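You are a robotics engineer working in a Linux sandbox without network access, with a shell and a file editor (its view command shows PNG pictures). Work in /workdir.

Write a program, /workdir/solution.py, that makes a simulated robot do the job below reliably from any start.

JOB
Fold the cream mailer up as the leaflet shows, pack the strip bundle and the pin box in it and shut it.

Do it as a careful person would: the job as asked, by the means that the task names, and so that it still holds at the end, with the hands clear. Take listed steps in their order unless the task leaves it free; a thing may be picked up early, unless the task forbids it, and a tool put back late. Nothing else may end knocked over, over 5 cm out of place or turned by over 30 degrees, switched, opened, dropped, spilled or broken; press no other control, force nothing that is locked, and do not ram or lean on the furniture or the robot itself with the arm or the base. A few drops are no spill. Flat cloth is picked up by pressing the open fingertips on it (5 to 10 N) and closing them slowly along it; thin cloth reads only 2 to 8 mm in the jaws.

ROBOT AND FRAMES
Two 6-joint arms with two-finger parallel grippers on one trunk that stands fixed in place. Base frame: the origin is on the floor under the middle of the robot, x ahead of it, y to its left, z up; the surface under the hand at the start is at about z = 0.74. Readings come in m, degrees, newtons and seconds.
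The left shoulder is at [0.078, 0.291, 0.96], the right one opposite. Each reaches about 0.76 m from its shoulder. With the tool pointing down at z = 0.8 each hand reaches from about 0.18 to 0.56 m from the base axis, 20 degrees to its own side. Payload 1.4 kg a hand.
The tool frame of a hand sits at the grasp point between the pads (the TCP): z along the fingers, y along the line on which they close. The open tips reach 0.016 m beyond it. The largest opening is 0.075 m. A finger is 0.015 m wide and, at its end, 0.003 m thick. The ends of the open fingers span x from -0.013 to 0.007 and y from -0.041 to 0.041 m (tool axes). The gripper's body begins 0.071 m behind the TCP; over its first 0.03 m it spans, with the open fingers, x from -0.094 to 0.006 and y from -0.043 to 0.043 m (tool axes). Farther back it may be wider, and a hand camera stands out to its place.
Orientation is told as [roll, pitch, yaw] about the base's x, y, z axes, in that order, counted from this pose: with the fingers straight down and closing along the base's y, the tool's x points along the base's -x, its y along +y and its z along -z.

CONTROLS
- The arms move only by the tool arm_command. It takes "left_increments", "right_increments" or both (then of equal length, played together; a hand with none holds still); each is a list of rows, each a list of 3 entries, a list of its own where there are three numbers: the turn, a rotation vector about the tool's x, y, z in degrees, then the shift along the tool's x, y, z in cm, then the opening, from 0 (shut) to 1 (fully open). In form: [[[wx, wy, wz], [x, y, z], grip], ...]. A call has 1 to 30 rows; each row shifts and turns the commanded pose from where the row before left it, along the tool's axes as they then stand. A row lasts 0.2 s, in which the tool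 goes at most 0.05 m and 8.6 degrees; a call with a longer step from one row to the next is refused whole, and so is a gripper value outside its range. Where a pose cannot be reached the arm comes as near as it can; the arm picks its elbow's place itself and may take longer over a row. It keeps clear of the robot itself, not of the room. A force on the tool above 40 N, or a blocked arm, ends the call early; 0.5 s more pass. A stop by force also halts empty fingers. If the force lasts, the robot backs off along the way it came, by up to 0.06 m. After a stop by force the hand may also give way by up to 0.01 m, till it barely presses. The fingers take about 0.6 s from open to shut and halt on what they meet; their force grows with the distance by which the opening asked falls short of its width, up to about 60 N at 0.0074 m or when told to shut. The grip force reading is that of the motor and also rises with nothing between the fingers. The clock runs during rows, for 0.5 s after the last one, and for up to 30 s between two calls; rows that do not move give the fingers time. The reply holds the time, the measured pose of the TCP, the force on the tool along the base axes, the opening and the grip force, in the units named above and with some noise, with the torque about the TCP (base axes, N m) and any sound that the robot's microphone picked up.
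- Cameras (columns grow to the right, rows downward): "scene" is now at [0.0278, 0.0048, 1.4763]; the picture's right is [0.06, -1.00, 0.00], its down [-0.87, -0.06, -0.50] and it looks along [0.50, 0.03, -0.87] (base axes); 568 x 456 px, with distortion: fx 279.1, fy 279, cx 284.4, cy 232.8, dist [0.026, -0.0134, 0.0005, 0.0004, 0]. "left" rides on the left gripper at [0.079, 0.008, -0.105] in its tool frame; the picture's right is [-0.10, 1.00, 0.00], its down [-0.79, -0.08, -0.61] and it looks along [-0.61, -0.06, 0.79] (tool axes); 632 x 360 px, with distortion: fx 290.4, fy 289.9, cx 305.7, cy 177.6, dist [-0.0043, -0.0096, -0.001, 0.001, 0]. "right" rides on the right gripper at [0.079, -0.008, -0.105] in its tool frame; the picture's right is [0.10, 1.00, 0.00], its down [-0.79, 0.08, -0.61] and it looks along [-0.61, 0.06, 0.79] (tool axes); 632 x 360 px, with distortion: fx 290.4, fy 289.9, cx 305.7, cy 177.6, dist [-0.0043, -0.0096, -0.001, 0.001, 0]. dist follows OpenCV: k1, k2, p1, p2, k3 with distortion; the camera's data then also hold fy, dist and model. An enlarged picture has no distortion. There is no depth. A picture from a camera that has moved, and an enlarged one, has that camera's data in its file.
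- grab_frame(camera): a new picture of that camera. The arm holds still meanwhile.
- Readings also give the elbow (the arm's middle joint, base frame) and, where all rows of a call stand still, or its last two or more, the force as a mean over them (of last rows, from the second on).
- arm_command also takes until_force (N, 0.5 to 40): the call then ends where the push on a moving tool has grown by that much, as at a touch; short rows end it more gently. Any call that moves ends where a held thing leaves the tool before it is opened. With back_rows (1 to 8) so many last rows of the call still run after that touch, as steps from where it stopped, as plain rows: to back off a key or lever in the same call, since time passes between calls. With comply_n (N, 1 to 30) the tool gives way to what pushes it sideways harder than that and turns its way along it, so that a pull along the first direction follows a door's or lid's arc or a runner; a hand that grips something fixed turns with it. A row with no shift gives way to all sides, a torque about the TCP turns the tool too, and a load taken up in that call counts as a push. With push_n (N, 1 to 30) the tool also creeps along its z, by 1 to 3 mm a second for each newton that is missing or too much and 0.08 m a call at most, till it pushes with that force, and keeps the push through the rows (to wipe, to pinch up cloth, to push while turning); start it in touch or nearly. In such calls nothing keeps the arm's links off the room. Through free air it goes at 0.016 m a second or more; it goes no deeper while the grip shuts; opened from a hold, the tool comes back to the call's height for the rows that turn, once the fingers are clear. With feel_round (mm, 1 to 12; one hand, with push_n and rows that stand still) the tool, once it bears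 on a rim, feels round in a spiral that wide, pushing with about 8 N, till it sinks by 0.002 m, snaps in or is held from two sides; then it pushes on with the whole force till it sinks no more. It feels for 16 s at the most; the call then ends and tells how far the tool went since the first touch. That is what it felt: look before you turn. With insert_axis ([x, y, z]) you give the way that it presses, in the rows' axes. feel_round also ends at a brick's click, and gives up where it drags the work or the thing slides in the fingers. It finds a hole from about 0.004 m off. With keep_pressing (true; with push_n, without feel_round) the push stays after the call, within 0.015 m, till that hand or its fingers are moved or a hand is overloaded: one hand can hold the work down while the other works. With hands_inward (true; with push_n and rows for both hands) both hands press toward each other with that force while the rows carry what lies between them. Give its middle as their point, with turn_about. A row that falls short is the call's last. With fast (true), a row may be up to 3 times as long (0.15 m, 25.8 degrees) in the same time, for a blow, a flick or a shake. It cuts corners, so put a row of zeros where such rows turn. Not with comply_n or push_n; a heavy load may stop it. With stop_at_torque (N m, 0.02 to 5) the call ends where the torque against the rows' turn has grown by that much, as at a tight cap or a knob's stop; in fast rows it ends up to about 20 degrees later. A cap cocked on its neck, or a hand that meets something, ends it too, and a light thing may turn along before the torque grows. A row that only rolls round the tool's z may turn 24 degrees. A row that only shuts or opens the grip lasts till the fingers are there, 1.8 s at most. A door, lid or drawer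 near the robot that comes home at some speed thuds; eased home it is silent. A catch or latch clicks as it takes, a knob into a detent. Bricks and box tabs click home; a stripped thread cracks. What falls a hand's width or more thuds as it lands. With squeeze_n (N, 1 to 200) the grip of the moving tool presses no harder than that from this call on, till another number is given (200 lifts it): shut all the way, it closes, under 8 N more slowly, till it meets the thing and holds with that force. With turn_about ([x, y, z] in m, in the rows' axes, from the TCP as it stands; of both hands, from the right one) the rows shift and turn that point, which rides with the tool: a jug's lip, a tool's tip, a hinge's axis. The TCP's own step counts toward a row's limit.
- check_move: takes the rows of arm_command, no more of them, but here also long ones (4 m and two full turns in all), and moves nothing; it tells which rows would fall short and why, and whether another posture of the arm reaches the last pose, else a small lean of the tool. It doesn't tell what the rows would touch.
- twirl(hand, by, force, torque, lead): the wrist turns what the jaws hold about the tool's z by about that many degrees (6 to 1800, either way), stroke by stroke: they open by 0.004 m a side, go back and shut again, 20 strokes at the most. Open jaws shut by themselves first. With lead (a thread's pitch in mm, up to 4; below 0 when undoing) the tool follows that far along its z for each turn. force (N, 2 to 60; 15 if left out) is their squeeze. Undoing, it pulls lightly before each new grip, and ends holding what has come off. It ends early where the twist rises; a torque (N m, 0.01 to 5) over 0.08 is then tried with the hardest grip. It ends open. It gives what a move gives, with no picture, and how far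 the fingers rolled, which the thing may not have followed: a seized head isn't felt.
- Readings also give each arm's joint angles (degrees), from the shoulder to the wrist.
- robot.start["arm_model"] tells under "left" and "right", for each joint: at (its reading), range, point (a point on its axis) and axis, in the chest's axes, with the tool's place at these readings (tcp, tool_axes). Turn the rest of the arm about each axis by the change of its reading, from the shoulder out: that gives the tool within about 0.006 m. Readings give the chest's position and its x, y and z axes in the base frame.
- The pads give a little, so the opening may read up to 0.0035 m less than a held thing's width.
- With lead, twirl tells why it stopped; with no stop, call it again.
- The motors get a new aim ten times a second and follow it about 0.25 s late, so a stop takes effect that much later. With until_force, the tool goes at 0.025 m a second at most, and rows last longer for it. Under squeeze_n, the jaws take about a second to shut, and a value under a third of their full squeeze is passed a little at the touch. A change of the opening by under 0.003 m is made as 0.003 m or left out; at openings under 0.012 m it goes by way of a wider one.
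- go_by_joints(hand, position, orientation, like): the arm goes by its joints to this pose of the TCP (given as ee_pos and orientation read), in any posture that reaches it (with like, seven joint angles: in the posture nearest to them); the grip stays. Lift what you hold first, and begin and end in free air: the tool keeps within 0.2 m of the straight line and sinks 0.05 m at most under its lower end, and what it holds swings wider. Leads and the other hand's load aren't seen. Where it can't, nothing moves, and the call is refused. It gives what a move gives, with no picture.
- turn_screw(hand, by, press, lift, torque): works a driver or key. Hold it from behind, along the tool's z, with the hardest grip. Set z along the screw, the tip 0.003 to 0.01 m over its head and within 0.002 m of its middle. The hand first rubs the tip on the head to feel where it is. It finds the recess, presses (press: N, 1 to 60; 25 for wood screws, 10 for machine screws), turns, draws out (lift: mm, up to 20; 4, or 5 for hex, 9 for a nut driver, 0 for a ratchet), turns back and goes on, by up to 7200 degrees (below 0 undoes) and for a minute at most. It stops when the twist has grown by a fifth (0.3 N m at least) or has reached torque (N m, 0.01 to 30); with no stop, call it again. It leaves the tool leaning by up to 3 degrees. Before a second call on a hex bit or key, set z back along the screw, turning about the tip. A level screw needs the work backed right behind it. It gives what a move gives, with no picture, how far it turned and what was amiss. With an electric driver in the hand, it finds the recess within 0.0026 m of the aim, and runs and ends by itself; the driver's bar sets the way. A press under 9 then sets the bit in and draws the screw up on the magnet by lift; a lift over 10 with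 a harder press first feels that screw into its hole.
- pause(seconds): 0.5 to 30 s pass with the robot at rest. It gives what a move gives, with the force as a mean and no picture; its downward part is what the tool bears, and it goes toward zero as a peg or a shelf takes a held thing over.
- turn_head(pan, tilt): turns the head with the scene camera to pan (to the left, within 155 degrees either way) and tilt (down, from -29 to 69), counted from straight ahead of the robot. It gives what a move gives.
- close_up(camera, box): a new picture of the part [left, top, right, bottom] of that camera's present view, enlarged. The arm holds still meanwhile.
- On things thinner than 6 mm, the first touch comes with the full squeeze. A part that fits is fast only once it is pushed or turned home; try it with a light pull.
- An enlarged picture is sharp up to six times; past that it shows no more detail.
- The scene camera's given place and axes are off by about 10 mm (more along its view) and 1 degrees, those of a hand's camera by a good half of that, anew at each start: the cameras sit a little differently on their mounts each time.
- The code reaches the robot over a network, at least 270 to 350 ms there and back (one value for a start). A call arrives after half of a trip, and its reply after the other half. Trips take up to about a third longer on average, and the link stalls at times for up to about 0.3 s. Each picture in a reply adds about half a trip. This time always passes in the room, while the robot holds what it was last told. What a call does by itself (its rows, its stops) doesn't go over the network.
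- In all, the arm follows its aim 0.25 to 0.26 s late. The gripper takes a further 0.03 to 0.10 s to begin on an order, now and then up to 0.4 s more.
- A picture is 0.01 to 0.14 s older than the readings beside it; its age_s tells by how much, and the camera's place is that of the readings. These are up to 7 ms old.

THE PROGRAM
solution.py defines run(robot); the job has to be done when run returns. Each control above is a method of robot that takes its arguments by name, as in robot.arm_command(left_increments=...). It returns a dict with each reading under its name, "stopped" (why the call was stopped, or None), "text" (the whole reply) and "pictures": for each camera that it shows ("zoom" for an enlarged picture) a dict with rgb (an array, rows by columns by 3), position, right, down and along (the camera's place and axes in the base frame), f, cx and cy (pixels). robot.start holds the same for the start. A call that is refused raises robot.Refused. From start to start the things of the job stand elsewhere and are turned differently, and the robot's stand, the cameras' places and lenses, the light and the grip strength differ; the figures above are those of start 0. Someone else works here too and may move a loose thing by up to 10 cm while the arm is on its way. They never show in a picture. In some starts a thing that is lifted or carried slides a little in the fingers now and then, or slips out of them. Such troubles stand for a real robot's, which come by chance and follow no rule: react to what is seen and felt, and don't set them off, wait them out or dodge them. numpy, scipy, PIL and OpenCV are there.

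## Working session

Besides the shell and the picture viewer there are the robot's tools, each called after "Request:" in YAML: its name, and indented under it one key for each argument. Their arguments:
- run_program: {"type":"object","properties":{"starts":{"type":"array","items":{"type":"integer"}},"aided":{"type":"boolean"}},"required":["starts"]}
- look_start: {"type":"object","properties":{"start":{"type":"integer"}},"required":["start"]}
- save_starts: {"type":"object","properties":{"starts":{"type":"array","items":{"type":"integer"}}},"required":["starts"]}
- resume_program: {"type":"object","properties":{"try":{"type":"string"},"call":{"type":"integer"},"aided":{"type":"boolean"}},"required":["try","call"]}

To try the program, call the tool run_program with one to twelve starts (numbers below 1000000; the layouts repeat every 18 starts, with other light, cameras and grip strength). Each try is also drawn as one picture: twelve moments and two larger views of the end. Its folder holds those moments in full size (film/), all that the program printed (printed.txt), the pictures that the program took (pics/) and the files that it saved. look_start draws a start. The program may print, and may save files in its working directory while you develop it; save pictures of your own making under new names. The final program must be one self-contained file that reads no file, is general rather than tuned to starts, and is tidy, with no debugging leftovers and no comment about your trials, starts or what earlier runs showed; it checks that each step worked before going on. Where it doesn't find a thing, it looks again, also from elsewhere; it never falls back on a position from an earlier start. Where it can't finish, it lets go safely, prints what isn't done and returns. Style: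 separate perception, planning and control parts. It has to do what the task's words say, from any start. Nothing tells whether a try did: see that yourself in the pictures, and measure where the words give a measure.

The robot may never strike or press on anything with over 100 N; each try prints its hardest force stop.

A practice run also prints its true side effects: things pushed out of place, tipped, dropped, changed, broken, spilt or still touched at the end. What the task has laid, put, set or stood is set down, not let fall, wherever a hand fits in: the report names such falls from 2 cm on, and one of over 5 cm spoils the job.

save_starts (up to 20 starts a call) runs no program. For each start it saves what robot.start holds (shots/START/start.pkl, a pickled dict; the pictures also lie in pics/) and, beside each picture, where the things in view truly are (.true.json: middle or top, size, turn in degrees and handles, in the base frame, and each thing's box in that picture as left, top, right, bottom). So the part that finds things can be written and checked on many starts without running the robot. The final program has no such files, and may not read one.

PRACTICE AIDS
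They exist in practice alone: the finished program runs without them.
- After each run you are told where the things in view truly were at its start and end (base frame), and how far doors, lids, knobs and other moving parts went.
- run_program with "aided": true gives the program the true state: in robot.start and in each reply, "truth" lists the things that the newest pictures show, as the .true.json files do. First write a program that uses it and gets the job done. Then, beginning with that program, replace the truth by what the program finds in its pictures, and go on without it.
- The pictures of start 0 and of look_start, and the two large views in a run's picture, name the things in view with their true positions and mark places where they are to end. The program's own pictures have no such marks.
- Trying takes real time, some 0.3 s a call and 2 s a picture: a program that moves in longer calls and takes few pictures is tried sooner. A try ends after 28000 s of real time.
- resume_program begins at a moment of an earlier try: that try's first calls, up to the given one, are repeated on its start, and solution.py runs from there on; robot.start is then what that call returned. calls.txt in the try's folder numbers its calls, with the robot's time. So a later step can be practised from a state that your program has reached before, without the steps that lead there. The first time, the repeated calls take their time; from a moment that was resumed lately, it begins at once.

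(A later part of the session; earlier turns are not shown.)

```bash
cd /workdir && cat src/d_plan.py src/d_steps.py
```

```text
# ================================================================ planning: stops and free ways
OPEN = 0.075

# One stop on a hand's way: tool pose, opening, and the force it is to exert at a point of the tool.
Stop = namedtuple('Stop', 'T width push at', defaults=(np.zeros(3), TIP))


def line(a, b, step=0.02, degrees=6.0, least=1):
    """The stops from one stop (left out) to another."""
    count = math.ceil(max(least, np.linalg.norm(b.T[:3, 3] - a.T[:3, 3]) / step, angle_between(a.T, b.T) / degrees))
    shares = np.arange(1, count + 1) / count
    return [Stop(between(a.T, b.T, s), a.width + s * (b.width - a.width), a.push + s * (b.push - a.push), b.at) for s in shares]


def through(stops, step=0.02, degrees=6.0):
    """The stops along straight lines through some stops, the first left out."""
    return [stop for a, b in zip(stops, stops[1:]) for stop in line(a, b, step, degrees)]


def moved(stop, by):
    return stop._replace(T=shifted(stop.T, by), push=np.zeros(3))


def backed(stop, distance):
    """The stop drawn back along the fingers."""
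    return moved(stop, -stop.T[:3, 2] * distance)


def placed(T, stops):
    """Stops given in a frame, in the base frame."""
    return [Stop(T @ stop.T, stop.width, T[:3, :3] @ stop.push, stop.at) for stop in stops]


def tool_axes(along, camera):
    """The tool's turn with the fingers along one direction and the camera's side toward another."""
    z = unit(along)
    x = unit(camera - z * (camera @ z))
    return np.c_[x, np.cross(z, x), z]


def tool_at(R, place, point=TIP):
    """The tool pose that puts a point of the tool at a place."""
    return pose(R, place - R @ point)


def upright(toward):
    """The fingers straight down, with the camera's side toward a direction."""
    return tool_axes(-Z, toward * [1, 1, 0])


def hand_balls(width):
    """The gripper as balls (x, y, z, radius) in the tool frame."""
    half = width / 2 / MM
    rings = [(13, (-6, 3), 1.5, 4), (3, (-14, -6, 2), 2.5, 5), (-10, (-24, -12, 0), 4, 7), (-27, (-36, -19, -2), 8, 10),
             (-48, (-68, -47, -26, -6), 12, 14)]
    balls = [(x, side * (half + y), z, r) for z, xs, y, r in rings for x in xs for side in (1, -1)]
    balls += [(x, y * max(33, half + 10), -77, 19) for x in (-81, -56, -32, -7) for y in (-1, -0.33, 0.33, 1)]
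    balls += [(-44, 0, z, 38) for z in (-115, -145, -175)] + [(85, 0, -115, 23), (52, 0, -123, 14), (22, 0, -123, 14)]
    return np.array(balls) * MM


class Room:
    """What an arm has to keep clear of: the mailer, its surroundings, the table, the other arm and the robot's own stand."""

    def __init__(self, mailer, around, other):
        self.tree, self.around, self.other = cKDTree(mailer.cloud()), around, other.balls(other.wanted, other.width)[0]

    def gaps(self, arm, postures, width):
        balls = arm.balls(postures, width)
        centres, radii = balls[..., :3], balls[..., 3]
        to_other = (cdist(centres.reshape(-1, 3), self.other[:, :3]) - self.other[:, 3]).min(1).reshape(radii.shape)
        gaps = np.array([self.tree.query(centres, distance_upper_bound=0.12)[0] - HALF, self.around.clearance(centres),
                         centres[..., 2] - TABLE, to_other - 0.005]) - radii
        return np.minimum(gaps.min((0, 2)), arm.off_stand(balls[:, :-4]))

    def route(self, arm, goal, width):
        """Postures that lead to a goal posture with nothing touched on the way."""
        rng = np.random.default_rng(0)
        ends = [arm.wanted, goal]
        need = min(0.015, self.gaps(arm, np.array(ends), width).min() - 0.003)
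        poses = []
        for T in arm.pose_at(np.array(ends)):
            down = upright(arm.base - T[:3, 3])
            poses += [shifted(T, Z * h - T[:3, 2] * back) for h, back in ((0.04, 0), (0.1, 0), (0.18, 0), (0, 0.05), (0.06, 0.08))]
            poses += [pose(R, np.r_[T[:2, 3], z]) for R in (down, between(T, pose(down, Z), 0.5)[:3, :3]) for z in (0.93, 1.03)]
            poses += [twist(rng.normal(size=6) * spread(20, 60), T[:3, 3]) @ shifted(T, 0.1 * Z) for _ in range(15)]
        postures, spare = arm.solve(np.array(poses))
        postures = postures[spare > 3]
        nodes = np.vstack([ends, postures[self.gaps(arm, postures, width) > 0.015]]) if len(postures) else np.array(ends)
        tips = arm.pose_at(nodes)[:, :3, 3]
        steps = np.maximum(cdist(tips, tips) / 0.012, cdist(nodes, nodes, 'chebyshev') / 2.5)
        cost, clear = steps + 6, set()
        while True:
            lengths, before = shortest_path(cost, indices=0, return_predecessors=True)
            if np.isinf(lengths[1]):
                raise Trouble(f'no free way for the {arm.side} arm')
            way = [1]
            while way[0]:
                way.insert(0, before[way[0]])
            for a, b in set(zip(way, way[1:])) - clear:
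                shares = np.linspace(0, 1, int(steps[a, b]) + 3)[:, None]
                near_end = np.minimum(np.where(a == 0, shares, 9), np.where(b == 1, 1 - shares, 9))[:, 0] * steps[a, b]
                if np.all(self.gaps(arm, nodes[a] + shares * (nodes[b] - nodes[a]), width) > np.minimum(0.015, need + 0.002 * near_end)):
                    clear.add((a, b))
                else:
                    cost[a, b] = np.inf
            if set(zip(way, way[1:])) <= clear:
                return nodes[way[1:]]


# ================================================================ planning: the folds, in the mailer's frame
FRONT_CREASE, BACK_CREASE = mm(0, -56.5), mm(0, 56.5)


def fingertip(side, width):
    """The tip of one finger (side: +1 or -1 along the tool's y)."""
    return TIP + Y * side * (width / 2 + 0.001)


# Where a flat wall is pinched: the side of the floor it is on, x along its crease (mm), and how far its edge lies from the crease.
WALL_PINCHES = {'front': (-1, -35, 0.0585), 'back': (1, -109, 0.056)}


def wall_pinch(wall, tilt, width, force, asked):
    """One fingertip bears on the board just inside a wall's crease; the other stands beyond the wall's edge."""
    side, x, _ = WALL_PINCHES[wall]
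    at = fingertip(-side, width)
    T = tool_at(turn(side * X, tilt) @ tool_axes(-Z, -X), mm(x, side * 50.5, 1.5), at)
    return Stop(T, asked, -(0.2 * side * Y + Z) * force, at)


def front_fork(front, width=0.0, push=np.zeros(3), steeper=0.0, aside=False):
    """The jaws astride the front wall, which stands at an angle; the tool may be steeper than the wall, or lean well out of the other hand's way."""
    x, slant = (-64, -34) if aside else (-50, -24)
    grip = tool_at(turn(Z, slant) @ tool_axes(Y, -X), mm(x, -80))
    return Stop(swung(-X, front, FRONT_CREASE) @ swung(-X, steeper, mm(0, -97)) @ grip, width, push)


def front_reach(front, steepness, shut=False):
    """The jaws that take the front wall, with the tool no flatter than some angle; as they shut they bring the wall to it."""
    steeper = max(0, steepness - front)
    return front_fork(front + steeper) if shut else front_fork(front, 0.03 + 0.0006 * steeper, steeper=steeper)


def lid_fork(back, width=0.0, push=np.zeros(3), steeper=0.0, out=0.0):
    """The jaws astride the lid's left corner, with lid and back wall in line; or drawn out past its edge by some way."""
    R = turn(Z, 22) @ tool_axes(-Y, -X)
    grip = tool_at(turn(X, steeper) @ R, mm(-54, 205) + level(150) * out)
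    return Stop(swung(X, back, BACK_CREASE) @ grip, width, push)


def lid_reach(rest, out):
    """The open jaws on their way to a lid that rests low; the tool stays steeper than the lid to clear the table."""
    steeper = max(0, 48 - rest)
    return moved(lid_fork(rest, 0.055, steeper=steeper, out=out), -Z * 0.0004 * steeper)


def lid_bend(back):
    """The grip on the lid while it folds the back wall; far over, it pushes near the crease so as not to bend the lid."""
    stop = lid_fork(back, push=-Z * np.interp(back, (80, 120, 135, 155), (2.5, 4, 4.5, 7)))
    near_crease = Mailer(np.eye(4), {'back': back}).at(-54, np.interp(back, (125, 150), (205, 140)), 0, 'back')
    return stop._replace(at=carried(inverse(stop.T), near_crease))


def mirrored(stops, side):
    """Stops laid out for the mailer's right side (+1), for either side."""
    flip, swap = np.diag([side, 1, 1, 1.0]), np.diag([1, side, 1, 1.0])
    return [Stop(flip @ stop.T @ swap, stop.width, stop.push * [side, 1, 1], stop.at * [1, side, 1]) for stop in stops]


def from_side(tilt, lean, spin=0):
    """The tool's turn when it comes from the right (tilt) and from the front (lean); spin takes its camera from the front to the right."""
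    return turn(Y, tilt) @ turn(X, lean) @ turn(Z, spin) @ tool_axes(-Z, -Y)


def surface(parts, step=0.002):
    """Points along all lines between the corners of convex parts."""
    return np.vstack([np.linspace(a, b, 2 + int(np.linalg.norm(b - a) / step)) for part in parts
                      for i, a in enumerate(part) for b in part[:i]])


FINGERS = surface([hand_parts(0.0)[k] for k in (0, 1, 4, 5)])


def bearing_on(box, panel, R, x, y, gap=0.0):
    """The shut hand, turned so, with its tip behind a point (mm) of a panel and just touching the panel's outer face."""
    F = box.frames()[panel]
    T = tool_at(R, carried(F, mm(x, y)))
    points = carried(inverse(F) @ T, FINGERS)
    depth = points[in_polygon(points[:, :2], SHAPE.outline[panel]), 2].max()
    return Stop(shifted(T, -F[:3, 2] * (depth + HALF + gap)), 0.0)


# For each flap that is swept round: where it is pushed (mm on the blank) and how hard (N), and the tool's
# tilt, lean and spin with the flap at 0, 90 and 156 degrees. The left ones are given as their mirror images.
SWEEPS = {'ear_b': ((128, 73), 1.4, (40, 18, -40), (42, 26, -34), (45, 37, -35)),
          'ear_f': ((128, -80), 1.4, (31, 3, 20), (49, 18, -16), (43, 1, -46)),
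          'wing+': ((121, 180), 2.6, (62, -3, 65), (73, 0, 58), (71, 38, 64)),
          'wing-': ((121, 192), 2.6, (21, 16, -90), (36, 18, -88), (58, 15, -107))}


def flap_sweep(angles, flap, side, start, end):
    """An ear or a wing pushed round from one angle to another: the way up to it, and the sweep."""
    point, force, *turns = SWEEPS.get(flap) or SWEEPS[sided(flap, side)]

    def stop(angle, gap=0.0):
        R = from_side(*(np.interp(angle, (0, 90, 156), values) for values in zip(*turns)))
        box = Mailer(np.eye(4), {**angles, flap + '+': angle})
        push = box.frames()[flap + '+'][:3, 2] * force * np.interp(angle - start, (0, 20, 150), (0, 0.7, 1))
        return bearing_on(box, flap + '+', R, *point, gap)._replace(push=push * (end > start))

    way = [backed(stop(start, 0.012), 0.04), stop(start, 0.012)]
    return mirrored(way, side), mirrored([stop(a) for a in np.linspace(start, end, 2 + int(abs(end - start) / 7))], side)


def wing_push(back, gap=0.0):
    """The shut hand behind the right wing, to push the lid and the back wall upright."""
    return bearing_on(Mailer(np.eye(4), {'back': back}), 'wing+', from_side(85, 12, 25), 110, 160, gap)


def tipped(stop, side, angle):
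    """The stop of a hand that holds the mailer and tips it, so that one side comes off the table."""
    return Stop(swung(-side * Y, angle, mm(-93 * side, 0)) @ stop.T, 0.0)


# A side wall's way up and over: the leading fingertip's x, y and z (mm), the tool's tilt, the opening (mm), and the push along x and z (N).
SHOVEL = [(258, -62, 63, 45, 4, 0, 0), (205, -28, 10, 45, 4, 0, 0)]
SIDE_UP = [(196, -24, 30, 48, 4, -0.3, 1), (182, -18, 52, 52, 4, -0.7, 1.3), (164, -12, 74, 52, 4, -1, 1.2), (142, -12, 90, 50, 4, -1.3, 0.8),
           (120, -12, 99, 50, 4, -1.5, 0.4), (99, -12, 102, 50, 14, -1.5, 0)]
SIDE_OVER = [(80, -12, 99, 50, 42, -2, -0.5), (66, -12, 91, 48, 62, -2, -1.7), (56, -12, 80, 38, 58, -1.5, -2.7), (51, -12, 66, 26, 52, -0.5, -3.3),
             (50, -12, 52, 18, 50, 0.5, -3.5), (54, -12, 38, 11, 45, 0.5, -3.5), (63, -12, 26, 4, 35, 0, -3), (76, -12, 20, 0, 21, 0, -3)]
# Where a flap that was rolled before has sprung back, the open jaws come astride it and push it upright.
SIDE_AGAIN = [(130, -12, 122, 45, 68, 0, 0), (100, -12, 88, 45, 68, 0, 0), (72, -12, 90, 48, 62, -2, 0)] + SIDE_OVER[2:]


def side_stop(x, y, z, tilt, opening, push_x, push_z):
    width = opening * MM
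    return Stop(tool_at(from_side(tilt, 25), mm(x, y, z), TIP + Y * width / 2), width, np.array([push_x, 0, push_z]))


def side_pinch(width=0.0, push=np.zeros(3), height=20, rock=0.0):
    """The jaws astride the right double wall; rocked inward, they drag its inner half down."""
    return Stop(swung(-Y, rock, mm(90, 0, 40)) @ tool_at(from_side(0, 25), mm(90, -12, height)), width, push)


def standing(lid, tuck):
    """The mailer with its walls up, at the origin."""
    return Mailer(np.eye(4), {**LOCKED, 'lid': lid, 'tuck': tuck})


def tuck_fork(side, lid, tuck, width=0.0, push=np.zeros(3)):
    """The jaws of the right (+1) or the left hand astride the tuck flap."""
    x, slant = (50, -55) if side > 0 else (-45, 20)
    return Stop(standing(lid, tuck).frames()['tuck'] @ tool_at(turn(Z, slant) @ tool_axes(-Y, X), mm(x, 255)), width, push)


def lid_tool(pitch):
    return turn(X, pitch) @ turn(Y, -20) @ tool_axes(-Z, X)


def ridge_pinch(lid, tuck, gap, force):
    """The jaws over the ridge between lid and tuck flap: one fingertip on the flap, the other finger a gap (mm) behind the lid."""
    box, R = standing(lid, tuck), lid_tool(np.interp(lid, (10, 69), (0, 44)))
    face, on_tuck = box.frames()['lid'], box.at(-15, 258, -1.5, 'tuck')
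    width = (carried(inverse(face), on_tuck)[2] + HALF + gap * MM) / abs(R[:, 1] @ face[:3, 2])
    at = TIP + mm(-5, 0) + Y * width / 2
    return Stop(tool_at(R, on_tuck, at), width, -force * Z, at)


def lid_down(lid, tuck):
    """The jaws come down over that ridge, fold the tuck flap far in by closing, and lower the lid with it."""
    first = ridge_pinch(lid, tuck, 16, 0)
    folding = [ridge_pinch(lid + more, max(tuck, fold), gap, force) for more, fold, gap, force in ((2, 70, 12, 2), (5, 90, 6, 4), (8, 108, 0, 5))]
    return [backed(first, 0.025), first] + folding + [ridge_pinch(low, 122, 0, force) for low, force in np.linspace((min(lid + 10, 69), 5), (69, 3), 5)]


# Then the rear fingertip alone presses the lid home: its fold, the tool's pitch, the opening (mm) and the push down (N).
LID_HOME = [(69, 40, 44, 2), (70, 25, 50, 2), (72, 10, 54, 2), (80, 5, 62, 3), (90, 0, 62, 5), (90, 0, 62, 9)]


def lid_press(lid, pitch, opening, force):
    at = fingertip(-1, opening * MM) + mm(-5, 0)
    return Stop(tool_at(lid_tool(pitch), standing(lid, 90).at(-15, 195, -2, 'lid'), at), opening * MM, -force * Z, at)


# The panels by which the flat blank may be slid: x and y (mm), the camera's side (degrees), and the panel's radius (mm).
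SLIDING_PANELS = [(123, 0, 0, 65), (-123, 0, 0, 65), (187, 0, 0, 60), (-187, 0, 0, 60), (0, -84, 90, 95), (0, 86, 90, 95), (0, 251, 90, 80), (0, 0, 0, 110)]


def sliding(x, y, spin):
    """Both open fingertips on the flat blank."""
    return Stop(tool_at(upright(level(spin)), mm(x, y, 1.5)), 0.072)


def slide_stops(way, grip, force):
    """The stops, in the base frame, that press on the blank and slide it along a way; each pushes ahead against the table's friction."""
    poses = way @ grip.T
    ahead = [Stop(T, grip.width, force * (0.35 * unit(step) - Z)) for T, step in zip(poses[1:], np.diff(poses[:, :3, 3], axis=0) + 1e-9)]
    return [Stop(poses[0], grip.width, -share * force * Z) for share in (0.3, 0.6, 1)] + ahead + [Stop(poses[-1], grip.width, -0.4 * force * Z)]


# Where each item goes across the mailer's floor (mm), and how far it is rocked to keep the hand off the walls (degrees).
PACKING = {'strip bundle': (31, 22), 'pin box': (-19, -15)}
OVER_WALL = 0.072


def item_grip(tilt):
    """The tool in the frame of an item that it holds, leaning along it."""
    return tool_at(turn(Y, tilt) @ upright(X), mm(4, 0, -3), TIP + X * 0.006)


def packed(name, tilt, height=0.0, width=0.0, push=np.zeros(3)):
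    """The hand with an item that stands on one long edge in its place, or some way above it."""
    (y, rock), (_, half_width, half_height) = PACKING[name], np.array(ITEMS[name]) / 2
    T = swung(X, rock, mm(0, y - half_width * np.sign(rock), 1.5)) @ pose(np.eye(3), mm(0, y, 1.5 + half_height))
    return Stop(shifted(T @ item_grip(tilt), Z * height), width, push)
```

```bash
cd /workdir && cat src/d_where.py src/f_eyes.py src/b_model.py
```

```text
# ================================================================ planning: where the mailer is worked on, and its way there
FLOOR = block((-93, 93), (-56, 56), (0,))

# A piece of work: the mailer's best spot (x, y, yaw) and how little that matters, its creases, the points of it
# that have to lie on the table, and the hands' stops ({side: stops}).
Work = namedtuple('Work', 'wish slack angles bearing stops')


def finished(*sides):
    return {**LOCKED, **{sided(name, side): angle for name, angle in ROLLED.items() for side in sides}}


def course(rows, side):
    return mirrored([side_stop(*row) for row in rows], side)


def sweep_stops(flap, side):
    way, stops = flap_sweep(LOCKED, flap, side, 0, 158)
    return way + stops[::6] + stops[-1:]


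def anchor(side):
    """The other hand's grip while a side is worked on."""
    return front_fork(90) if side > 0 else side_pinch()


def wall_work():
    pinches = [wall_pinch(wall, tilt, 0.065, 0, 0.065) for wall in WALL_PINCHES for tilt in (-3, 30, 58)]
    return Work((0.45, 0.2, -12), (0.04, 0.05, 8), {}, np.r_[FLOOR, [mm(-112, 50)]], {-1: pinches + [lid_reach(25, 0.068), lid_fork(48)]})


def bend_work():
    return Work((0.44, 0.2, -12), (0.04, 0.05, 8), {'front': 45, 'back': 48}, FLOOR, {-1: [lid_fork(back) for back in (48, 90, 135, 156)]})


def front_work():
    forks = [lid_fork(90), lid_fork(90, out=0.07), backed(front_reach(45, 55), 0.06), front_reach(45, 55), front_fork(90)]
    return Work((0.44, 0.2, -15), (0.04, 0.05, 20), {'front': 45, 'back': 88}, FLOOR, {-1: forks})


def ear_work(side):
    stops = sweep_stops('ear_b', side) + sweep_stops('ear_f', side) + course(SHOVEL + SIDE_UP[:2], side)
    if side > 0:
        return Work((0.385, 0.25, -80), (0.01, 0.015, 2), LOCKED, FLOOR, {1: stops + [wing_push(66, 0.012), wing_push(95)], -1: [tipped(anchor(1), 1, 3)]})
    return Work((0.415, 0.2, -95), (0.01, 0.015, 2), finished(1), FLOOR, {-1: stops, 1: [anchor(-1)]})


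def roll_work(side):
    stops = course(SIDE_UP[2:] + SIDE_OVER + SIDE_AGAIN[:2], side) + mirrored([side_pinch(), backed(side_pinch(), 0.065), side_pinch(rock=16)], side)
    if side > 0:
        return Work((0.385, 0.24, -80), (0.01, 0.015, 2), {**LOCKED, 'outer+': 45}, FLOOR, {1: stops, -1: [anchor(1), backed(front_fork(90, aside=True), 0.06)]})
    return Work((0.415, 0.2, -95), (0.01, 0.015, 2), {**finished(1), 'outer-': 45}, FLOOR, {-1: stops, 1: [anchor(-1)]})


def pack_work(tilts):
    stops = [packed(name, tilt, height) for name, tilt in tilts.items() for height in (0, OVER_WALL + 0.02)]
    return Work((0.385, 0.145, -98), (0.02, 0.03, 4), finished(1, -1), FLOOR, {1: stops, -1: mirrored([side_pinch()], -1)})


def lid_work():
    forks = lambda side: [tuck_fork(side, 0, 48), backed(tuck_fork(side, 0, 48), 0.045)]
    right = forks(1) + [tuck_fork(1, 0, 0), backed(tuck_fork(1, 0, 0), 0.045), tuck_fork(1, -13, 105)] + sweep_stops('wing', 1)
    shutting = lid_down(0, 48)[::2] + [lid_press(*row) for row in LID_HOME[::2]]
    left = forks(-1) + sweep_stops('wing', -1) + shutting + mirrored([side_pinch()], -1)
    return Work((0.42, 0.2, -100), (0.01, 0.015, 2), finished(1, -1), FLOOR, {1: right, -1: left})


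def resting(spots):
    """The mailer's poses for spots on the table (x, y, yaw)."""
    return standing_at(*np.moveaxis(spots, -1, 0), TABLE + HALF)


def lookouts(arm, thing, room, count, scatter=0.0):
    """Tool poses, as unlike each other as may be, from which a hand's camera looks at a thing, or at points scattered round it."""
    out = unit((thing - arm.base) * [1, 1, 0])
    draws = np.random.default_rng(0).uniform((-40, -20, -85, 0.19, -scatter, -scatter), (40, 45, 85, 0.27, scatter, scatter), (800, 6))
    R = turn(out, draws[:, 0]) @ turn(np.cross(Z, out), -draws[:, 1]) @ turn(Z, draws[:, 2]) @ upright(-out)
    sight = R @ arm.mount[:3, 2]
    T = tool_at(R, thing + draws[:, 4:] @ np.eye(3)[:2] - sight * draws[:, 3:4], arm.mount[:3, 3])
    q, spare = arm.solve(T)
    good = np.flatnonzero((spare > 8) & (sight[:, 2] < -0.55) & (room.gaps(arm, q, OPEN) > 0.035))
    chosen = list(good[np.argsort(sight[good, 2] - draws[good, 3] + 0.002 * np.abs(draws[good, 2]))[:1]])
    while 0 < len(chosen) < min(count, len(good)):
        chosen.append(good[cdist(q[good] * [1, 1, 1, 1, 1, 0.5], q[chosen] * [1, 1, 1, 1, 1, 0.5]).min(1).argmax()])
    return T[chosen[:1] + sorted(chosen[1:], key=lambda k: q[k, 5])]


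class Planner:
    """Finds places for the mailer where the arms reach and nothing is in the way, and ways to slide it there."""

    def __init__(self, arms, around):
        self.arms, self.around = arms, around

    def strain(self, work):
        """A function that tells for an array of spots how far the margins of a work fall short there."""
        points = np.vstack(Mailer(np.eye(4), work.angles).slabs())[::2]

        def at(spots):
            T = resting(spots)
            cloud = carried(T, points)
            margins = [self.around.clearance(cloud).min(-1) / MM, (cloud[..., 0].min(-1) - 0.13) / MM,
                       (carried(T, work.bearing)[..., 0].min(-1) - self.around.front) / MM + 5]
            for side, stops in work.stops.items():
                margins.append(self.arms[side].leeway(T[..., None, :, :] @ np.array([stop.T for stop in stops]), self.around).min(-1) + 4)
            return np.sum(np.maximum(0, 12 - np.array(margins)) ** 2, 0)
        return at

    def cost(self, work):
        strain = self.strain(work)
        return lambda spots: strain(spots) + np.sum(((spots - work.wish) / work.slack) ** 2, -1)

    def place(self, work):
        """The best pose for a work, and its cost."""
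        cost = self.cost(work)
        spot = least(cost, work.wish, np.minimum(np.multiply(work.slack, 4), (0.07, 0.1, 20)))
        return resting(spot), cost(spot)

    def better_place(self, work, T, margin):
        """The best pose for a work. None if a pose that the mailer has is as good, within a margin."""
        best, cost = self.place(work)
        if apart(T, best) > 0.008 and self.cost(work)(spot_of(T)) > cost + margin:
            return best

    def way(self, mailer, goal, stops, step=0.012):
        """Poses that take the mailer from where it is to a goal by the least strained way, with the hands at these stops ({side: stops})."""
        ends = np.array([spot_of(mailer.T), spot_of(goal)])
        ends[1, 2] = ends[0, 2] + wrapped(ends[1, 2] - ends[0, 2])
        cell, room, metric = np.array((0.012, 0.012, 4)), np.array((0.08, 0.14, 16)), (1, 1, 0.0026)
        grid = lattice(*[np.arange(*limits) for limits in zip(ends.min(0) - room, ends.max(0) + room, cell)])
        strain = self.strain(Work(None, None, mailer.angles, FLOOR[:1] * 0, stops))
        spots, toll = grid.reshape(-1, 3), np.ravel([strain(plane) for plane in grid]) + 40
        tree = cKDTree(spots / cell)
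        a, b = tree.query_pairs(1.8, output_type='ndarray').T
        links = csr_matrix(((toll[a] + toll[b]) * np.linalg.norm((spots[a] - spots[b]) * metric, axis=1), (a, b)), (len(spots),) * 2)
        first, last = tree.query(ends / cell)[1]
        onward, way = shortest_path(links, directed=False, indices=last, return_predecessors=True)[1], [first]
        while way[-1] != last:
            way.append(onward[way[-1]])
        way = np.vstack([ends[0], spots[way[1:-1]], ends[1]])
        for _ in range(3):
            way[1:-1] = (way[:-2] + way[1:-1] + way[2:]) / 3
        gone = np.r_[0, np.cumsum(np.linalg.norm(np.diff(way, axis=0) * metric, axis=1))]
        marks = np.linspace(0, gone[-1], 2 + int(gone[-1] / step))
        return resting(np.stack([np.interp(marks, gone, values) for values in way.T], -1))

    def front_steepness(self, mailer):
        """How steep the left hand has to be at least to get at the front wall."""
        def merit(steepness):
            stop = front_reach(mailer.angles['front'], steepness)
            return min(8, self.arms[-1].leeway(mailer.T @ np.array([stop.T, backed(stop, 0.06).T]), self.around).min()) - 0.01 * steepness
        return max((0, 55, 60, 65, 70, 75, 80), key=merit)

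    def pick(self, item):
        """The item's pose, seen from the end that the right hand best comes from, and the tool's tilt; the more tilt, the farther it reaches."""
        def merit(choice):
            T = choice[0] @ item_grip(choice[1])
            spare = self.arms[1].leeway(np.array([T, shifted(T, Z * OVER_WALL)]), self.around, low=False).min()
            return 8 * min(spare - 8, 0) + 0.1 * min(spare, 40) + choice[1]
        return max(((item @ pose(turn(Z, end), 0), tilt) for end in (0, 180) for tilt in (34, 26, 18, 10, 0)), key=merit)

    def slide_grip(self, mailer, way):
        """Where the left hand's fingertips best stand to slide the blank along a way: on a flat panel that has to shift more than to turn."""
        cloud, hand = Mailer(np.eye(4), mailer.angles).cloud(), hand_balls(OPEN)
        raised = cKDTree(np.r_[cloud[cloud[:, 2] > 0.012], [Z]])

        def merit(choice):
            grip, radius = choice
            T = way @ grip.T
            over_table = (carried(T, [Y * 0.04, -Y * 0.04])[..., 0].min() - self.around.front) / MM
            spare = min(self.arms[-1].leeway(np.r_[T, [shifted(T[0], 0.04 * Z)]], self.around, width=OPEN).min(), over_table,
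                        (raised.query(carried(grip.T, hand[:, :3]))[0] - hand[:, 3]).min() / MM)
            twisting = radius * MM * math.radians(angle_between(T[0], T[-1])) / (np.linalg.norm(T[0, :3, 3] - T[-1, :3, 3]) + 0.01)
            return min(spare - 6, 0) + 0.01 * min(spare, 30) - 3 * twisting
        return max(((sliding(x, y, spin + end), radius) for x, y, spin, radius in SLIDING_PANELS for end in (0, 180, -30, 30, 150, 210)), key=merit)[0]


class Eyes:
    """The cameras, and what they have shown of the mailer, the items and their surroundings."""

    def __init__(self, link):
        self.link, self.tints, self.items = link, {}, {}
        self.head = self.box = self.around = None

    def masked(self, view, camera):
        for arm in self.link.arms:
            if arm.side != camera:
                view.hide_balls(arm.balls(arm.angles(), arm.width)[0])
        if camera not in self.tints:
            self.tints[camera] = view.table_tint(self.box.slabs() if self.box else ())
        return view.weigh(self.tints[camera])

    def from_head(self, about, radius=0.22):
        """An enlarged picture of the space round a point from the head's camera."""
        half = self.head.f[0] * radius / self.head.local(about)[2]
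        middle = np.clip(self.head.project(about), half, self.head.size - half)
        view = View(self.link.call('close_up', camera='scene', box=np.r_[middle - half, middle + half].astype(int).tolist())['pictures']['zoom'])
        view.T, view.spread = self.head.T @ inverse(self.head.told) @ view.told, spread(0.1, 2.5)
        return self.masked(view, 'scene')

    def from_hand(self, arm):
        """A picture from a hand's camera, placed by the arm's calibration, with the hand itself masked."""
        view = View(self.link.call('grab_frame', camera=arm.side)['pictures'][arm.side])
        view.T = arm.pose() @ arm.mount
        view.hide([carried(arm.pose(), part) for part in hand_parts(float(arm.read('width')))[:9]])
        return self.masked(view, arm.side)

    def survey(self, pan):
        """Finds the flat blank, puts the head's camera right by it, and maps what stands round it."""
        self.link.call('turn_head', pan=pan, tilt=60)
        self.head = self.masked(View(self.link.call('grab_frame', camera='scene')['pictures']['scene']), 'scene')
        box = find_mailer(Mailer(resting(np.array([0.42, 0.15, 0]))), self.head, 0.3, 180)
        view = self.from_head(box.at(0, 60), 0.28)
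        view.spread = spread(1, 10)
        box = fit_mailer(box, [view], spread((1e-3, 1e-3, 5), (30, 30, 1e-3)), {}, (20, 14, 10, 6, 4, 3, 2, 2))
        matched, sought = box.support[0]
        if matched < max(100, 0.7 * sought):
            raise Trouble('the mailer is not to be seen')
        self.box, self.head.T = box, view.T @ inverse(view.told) @ self.head.told
        self.items = {name: find_item(name, self.head, standing_at(0.4, -0.15, 0, ON_TRAY), 0.3) for name in ITEMS}
        if any(T is None for T in self.items.values()):
            raise Trouble('a thing to pack is not to be seen')
        self.around = Surroundings(self.head, box, self.items.values())

    def look(self, arm=None, ranges=None):
        """Brings the mailer's place, and the creases with a range of angles given, up to date. Tells how far it had moved."""
        before, ranges = self.box, ranges or {}
        views = [self.from_head(before.at(0, 40, 50))] + ([self.from_hand(arm)] if arm else [])
        self.box = refit(before, views, ranges)
        matched, sought = self.box.support[0]
        if matched < 0.6 * sought:
            self.box = max(self.box, refit(find_mailer(before, views[0], 0.13, 60), views, ranges), key=lambda box: box.support[0][0] - 0.4 * box.support[0][1])
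        if self.box.support[0][0] < 0.35 * self.box.support[0][1]:
            self.box = before
            raise Trouble('the mailer is not to be made out')
        return apart(before.T, self.box.T)

    def find(self, name, arm=None):
        """Where an item lies: by a hand's camera if one is given and shows it, else by the head's, near its last place or anywhere. None if none does."""
        last = self.items[name]
        pictures = [lambda: self.from_head(last[:3, 3]), lambda: self.from_head(np.array([0.4, 0, TABLE]), 0.5)]
        for take, reach in zip(([lambda: self.from_hand(arm)] + pictures)[arm is None:], (0.06, 0.15, 0.5)[arm is None:]):
            view = take()
            view.hide([slab for panel, slab in zip(NAMES, self.box.slabs()) if panel in ('front', 'outer+', 'outer-')])
            T = find_item(name, view, last, reach)
            if T is not None:
                T[2, 3] = ON_TRAY if self.around.to_low[self.around.cells(T[:3, 3])] < 0 else ON_TABLE
                T[:3, 3] = view.on_plane(view.project(T[:3, 3] * [1, 1, 0] + Z * last[2, 3]), T[2, 3])
                self.items[name] = T
                return T

    def measure_mount(self, arm):
        """Puts a hand's camera right by where its open fingers show."""
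        mount = fit_mount(View(self.link.call('grab_frame', camera=arm.side)['pictures'][arm.side]), arm.mount, float(arm.read('width')))
        arm.mount = arm.mount if mount is None else mount

    def sight(self, arm, rough):
        """Where a hand's camera truly is, told from its picture of the flat blank. None if that does not show well."""
        view, rng = self.from_hand(arm), np.random.default_rng(1)
        told = view.T.copy()
        view.spread = spread(4, 20) if rough else spread(1.5, 6)
        starts = [twist(rng.normal(size=6) * spread(2.5, 4), told[:3, 3]) @ told for _ in range(6)]
        for view.T in [told, self.box.T @ inverse(find_mailer(self.box, view, 0.05, 9).T) @ told] + starts:
            matched, sought = fit_mailer(self.box, [view], np.full(6, 1e-6), {}, (40, 30, 20, 14, 10, 6, 4, 3, 2, 2)[0 if rough else 2:]).support[0]
            if matched > max(30, 0.7 * sought):
                return view.T


# ================================================================ the mailer
TABLE = 0.74
HALF = 0.0015   # half the board's thickness


def _arc(cx, cy, rx, ry, a0, a1, n):
    return [(cx + rx * math.cos(a), cy + ry * math.sin(a)) for a in np.radians(np.linspace(a0, a1, n))]


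def _mirror(pts):
    return [(-x, y) for x, y in pts]


def _panels():
    """name -> (parent, hinge point, hinge axis, outline in mm, indices of outline edges that are creases)."""
    notch = _arc(0, -115, 11, 11, 180, 0, 7)
    tuck = [(77.4, 225.3)] + _arc(53.4, 253.9, 24, 24, 0, 90, 5)
    out = {
        'floor': (None, (0, 0), (1, 0), [(-93.3, -56.5), (93.3, -56.5), (93.3, 56.5), (-93.3, 56.5)], (0, 1, 2, 3)),
        'front': ('floor', (0, -56.5), (-1, 0), [(-90, -56.5), (-90, -115)] + notch + [(90, -115), (90, -56.5)], (-1,)),
        'back': ('floor', (0, 56.5), (1, 0), [(90, 56.5), (90, 115.6), (-90, 115.6), (-90, 56.5)], (1, -1)),
        'lid': ('back', (0, 115.6), (1, 0), [(82, 115.6), (82, 225.3), (-82, 225.3), (-82, 115.6)], (0, 1, 2, 3)),
        'tuck': ('lid', (0, 225.3), (1, 0), tuck + _mirror(tuck)[::-1], (-1,)),
    }
    ear = [(89.8, 59.6), (138.2, 59.6), (142, 63.2), (142, 97.6), (117, 111.4), (89.8, 113.4)]
    side = {
        'ear_f': ('front', 89.8, [(x, -y) for x, y in ear], (-1,)),
        'ear_b': ('back', 89.8, ear, (-1,)),
        'outer': ('floor', 93.3, [(93.3, -58), (152.2, -58), (152.2, 58), (93.3, 58)], (1, 3)),
        'top': ('outer', 152.2, [(152.2, -53.8), (158.8, -53.5), (158.8, 53.5), (152.2, 53.8)], (1, 3)),
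        'inner': ('top', 158.8, [(158.8, -53.5), (215.7, -50.8), (215.7, 50.8), (158.8, 53.5)], (-1,)),
        'wing': ('lid', 82, [(82, 117.6), (90, 119.4), (99.5, 123.8), (109.5, 132.4), (120, 144.7), (131.8, 165),
                             (131.8, 201), (82, 218.7)], (-1,)),
    }
    for s, tag in ((1, '+'), (-1, '-')):
        for name, (parent, x, pts, creases) in side.items():
            parent += tag if parent in side else ''
            out[name + tag] = (parent, (s * x, 0), (0, -s), pts if s > 0 else _mirror(pts), creases)
    return out


PANELS = _panels()
NAMES = list(PANELS)
FOLDS = NAMES[1:]
ROLLED = {'ear_f': 90, 'ear_b': 90, 'outer': 90, 'top': 81, 'inner': 99}     # the creases of a finished side wall
PINCHED = {'outer': 90, 'top': 70, 'inner': 110}                             # those of one whose tabs are not yet in
LOCKED = {'front': 88, 'back': 88}                                           # the walls that it holds by their ears
SHUT = {'front': 89, 'back': 91, 'lid': 91, 'tuck': 88}


def sided(name, side):
    return name + '+-'[side < 0]


def spans(*names):
    """All the angles that some creases can have."""
    ends = {'front': (0, 95), 'back': (0, 100), 'lid': (-15, 95), 'tuck': (0, 120), 'ear_f': (-30, 130), 'ear_b': (-30, 130), 'outer': (0, 90), 'wing': (0, 115)}
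    return {name: ends[name.rstrip('+-')] for name in names}


class Shape:
    """The panels in metres, with points along their cut edges and their creases that the pictures are matched to."""

    def __init__(self):
        self.outline, self.hinge, self.sheet, self.slab, below, marks = {}, {}, {}, {}, {}, []
        for k, (name, (parent, at, axis, outline, creases)) in enumerate(PANELS.items()):
            loop = self.outline[name] = np.array(outline, float) * MM
            self.hinge[name] = (mm(*at), np.r_[axis, 0.0])
            self.sheet[name] = fill(loop, 0.008) @ np.eye(3)[:2]
            rim = along_sides(loop, 0.02) @ np.eye(3)[:2]
            self.slab[name] = np.hstack([rim + HALF * Z, rim - HALF * Z]).reshape(-1, 3)
            below[name] = below[parent] + [name] if parent else []
            after = np.roll(loop, -1, 0)
            sense = np.sign(np.sum(loop[:, 0] * after[:, 1] - loop[:, 1] * after[:, 0]))
            for i, (a, b) in enumerate(zip(loop, after)):
                count = max(1, round(np.linalg.norm(b - a) / 0.006))
                crease = i in np.mod(creases, len(loop))
                if not crease or (parent and i == len(loop) - 1):
                    outward = sense * unit([b[1] - a[1], a[0] - b[0], 0])
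                    marks += [(np.r_[a + (j + 0.5) / count * (b - a), 0], outward, k, crease) for j in range(count)]
        self.points, self.normals, self.owners, self.creases = map(np.array, zip(*marks))
        self.moved_by = np.array([[fold in below[name] for fold in FOLDS] for name in NAMES])


SHAPE = Shape()


class Mailer:
    """Where the mailer's floor lies (T) and how far each crease is folded (degrees)."""

    def __init__(self, T, angles=None):
        self.T = T.copy()
        self.angles = {name: 0.0 for name in FOLDS}
        self.angles.update(angles or {})

    def with_angles(self, changes):
        return Mailer(self.T, {**self.angles, **changes})

    def locked(self, side):
        return self.angles[sided('inner', side)] == ROLLED['inner']

    def loose(self):
        """The creases that no finished side wall holds."""
        held = [sided(name, side) for side in (1, -1) if self.locked(side) for name in ROLLED]
        return [name for name in FOLDS if name not in held and not (held and name in LOCKED)]

    def frames(self):
        out = {'floor': self.T}
        for name in FOLDS:
            at, axis = SHAPE.hinge[name]
            R = turn(axis, self.angles[name])
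            out[name] = out[PANELS[name][0]] @ pose(R, at - R @ at)
        return out

    def at(self, x, y, z=0.0, panel='floor'):
        """The place of a point given in mm on the flat blank, carried along by a panel."""
        T = self.T if panel == 'floor' else self.frames()[panel]
        return carried(T, mm(x, y, z))

    def slabs(self):
        return [carried(T, SHAPE.slab[name]) for name, T in self.frames().items()]

    def cloud(self):
        return np.vstack([carried(T, SHAPE.sheet[name]) for name, T in self.frames().items()])


# The things to pack: length, width and height (mm).
ITEMS = {'strip bundle': (115, 38, 17), 'pin box': (75, 45, 17)}
ON_TRAY, ON_TABLE = TABLE + 0.016, TABLE + 0.0085    # the height of their middles


def lies_packed(mailer, name, T):
    """Whether an item lies on the mailer's floor and leaves room for the wings and the tuck flap."""
    length, width, _ = np.array(ITEMS[name]) / 2
    x, y, _ = carried(inverse(mailer.T) @ T, block((-length, length), (-width, width), (0,))).T / MM
    return np.abs(x).max() < 80 and y.min() > -53 and y.max() < 64


def springs_back_to(degrees):
    """The angle at which a crease comes to rest after it was held folded so far for a few seconds."""
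    return max(0.0, 0.62 * degrees - 8)
```

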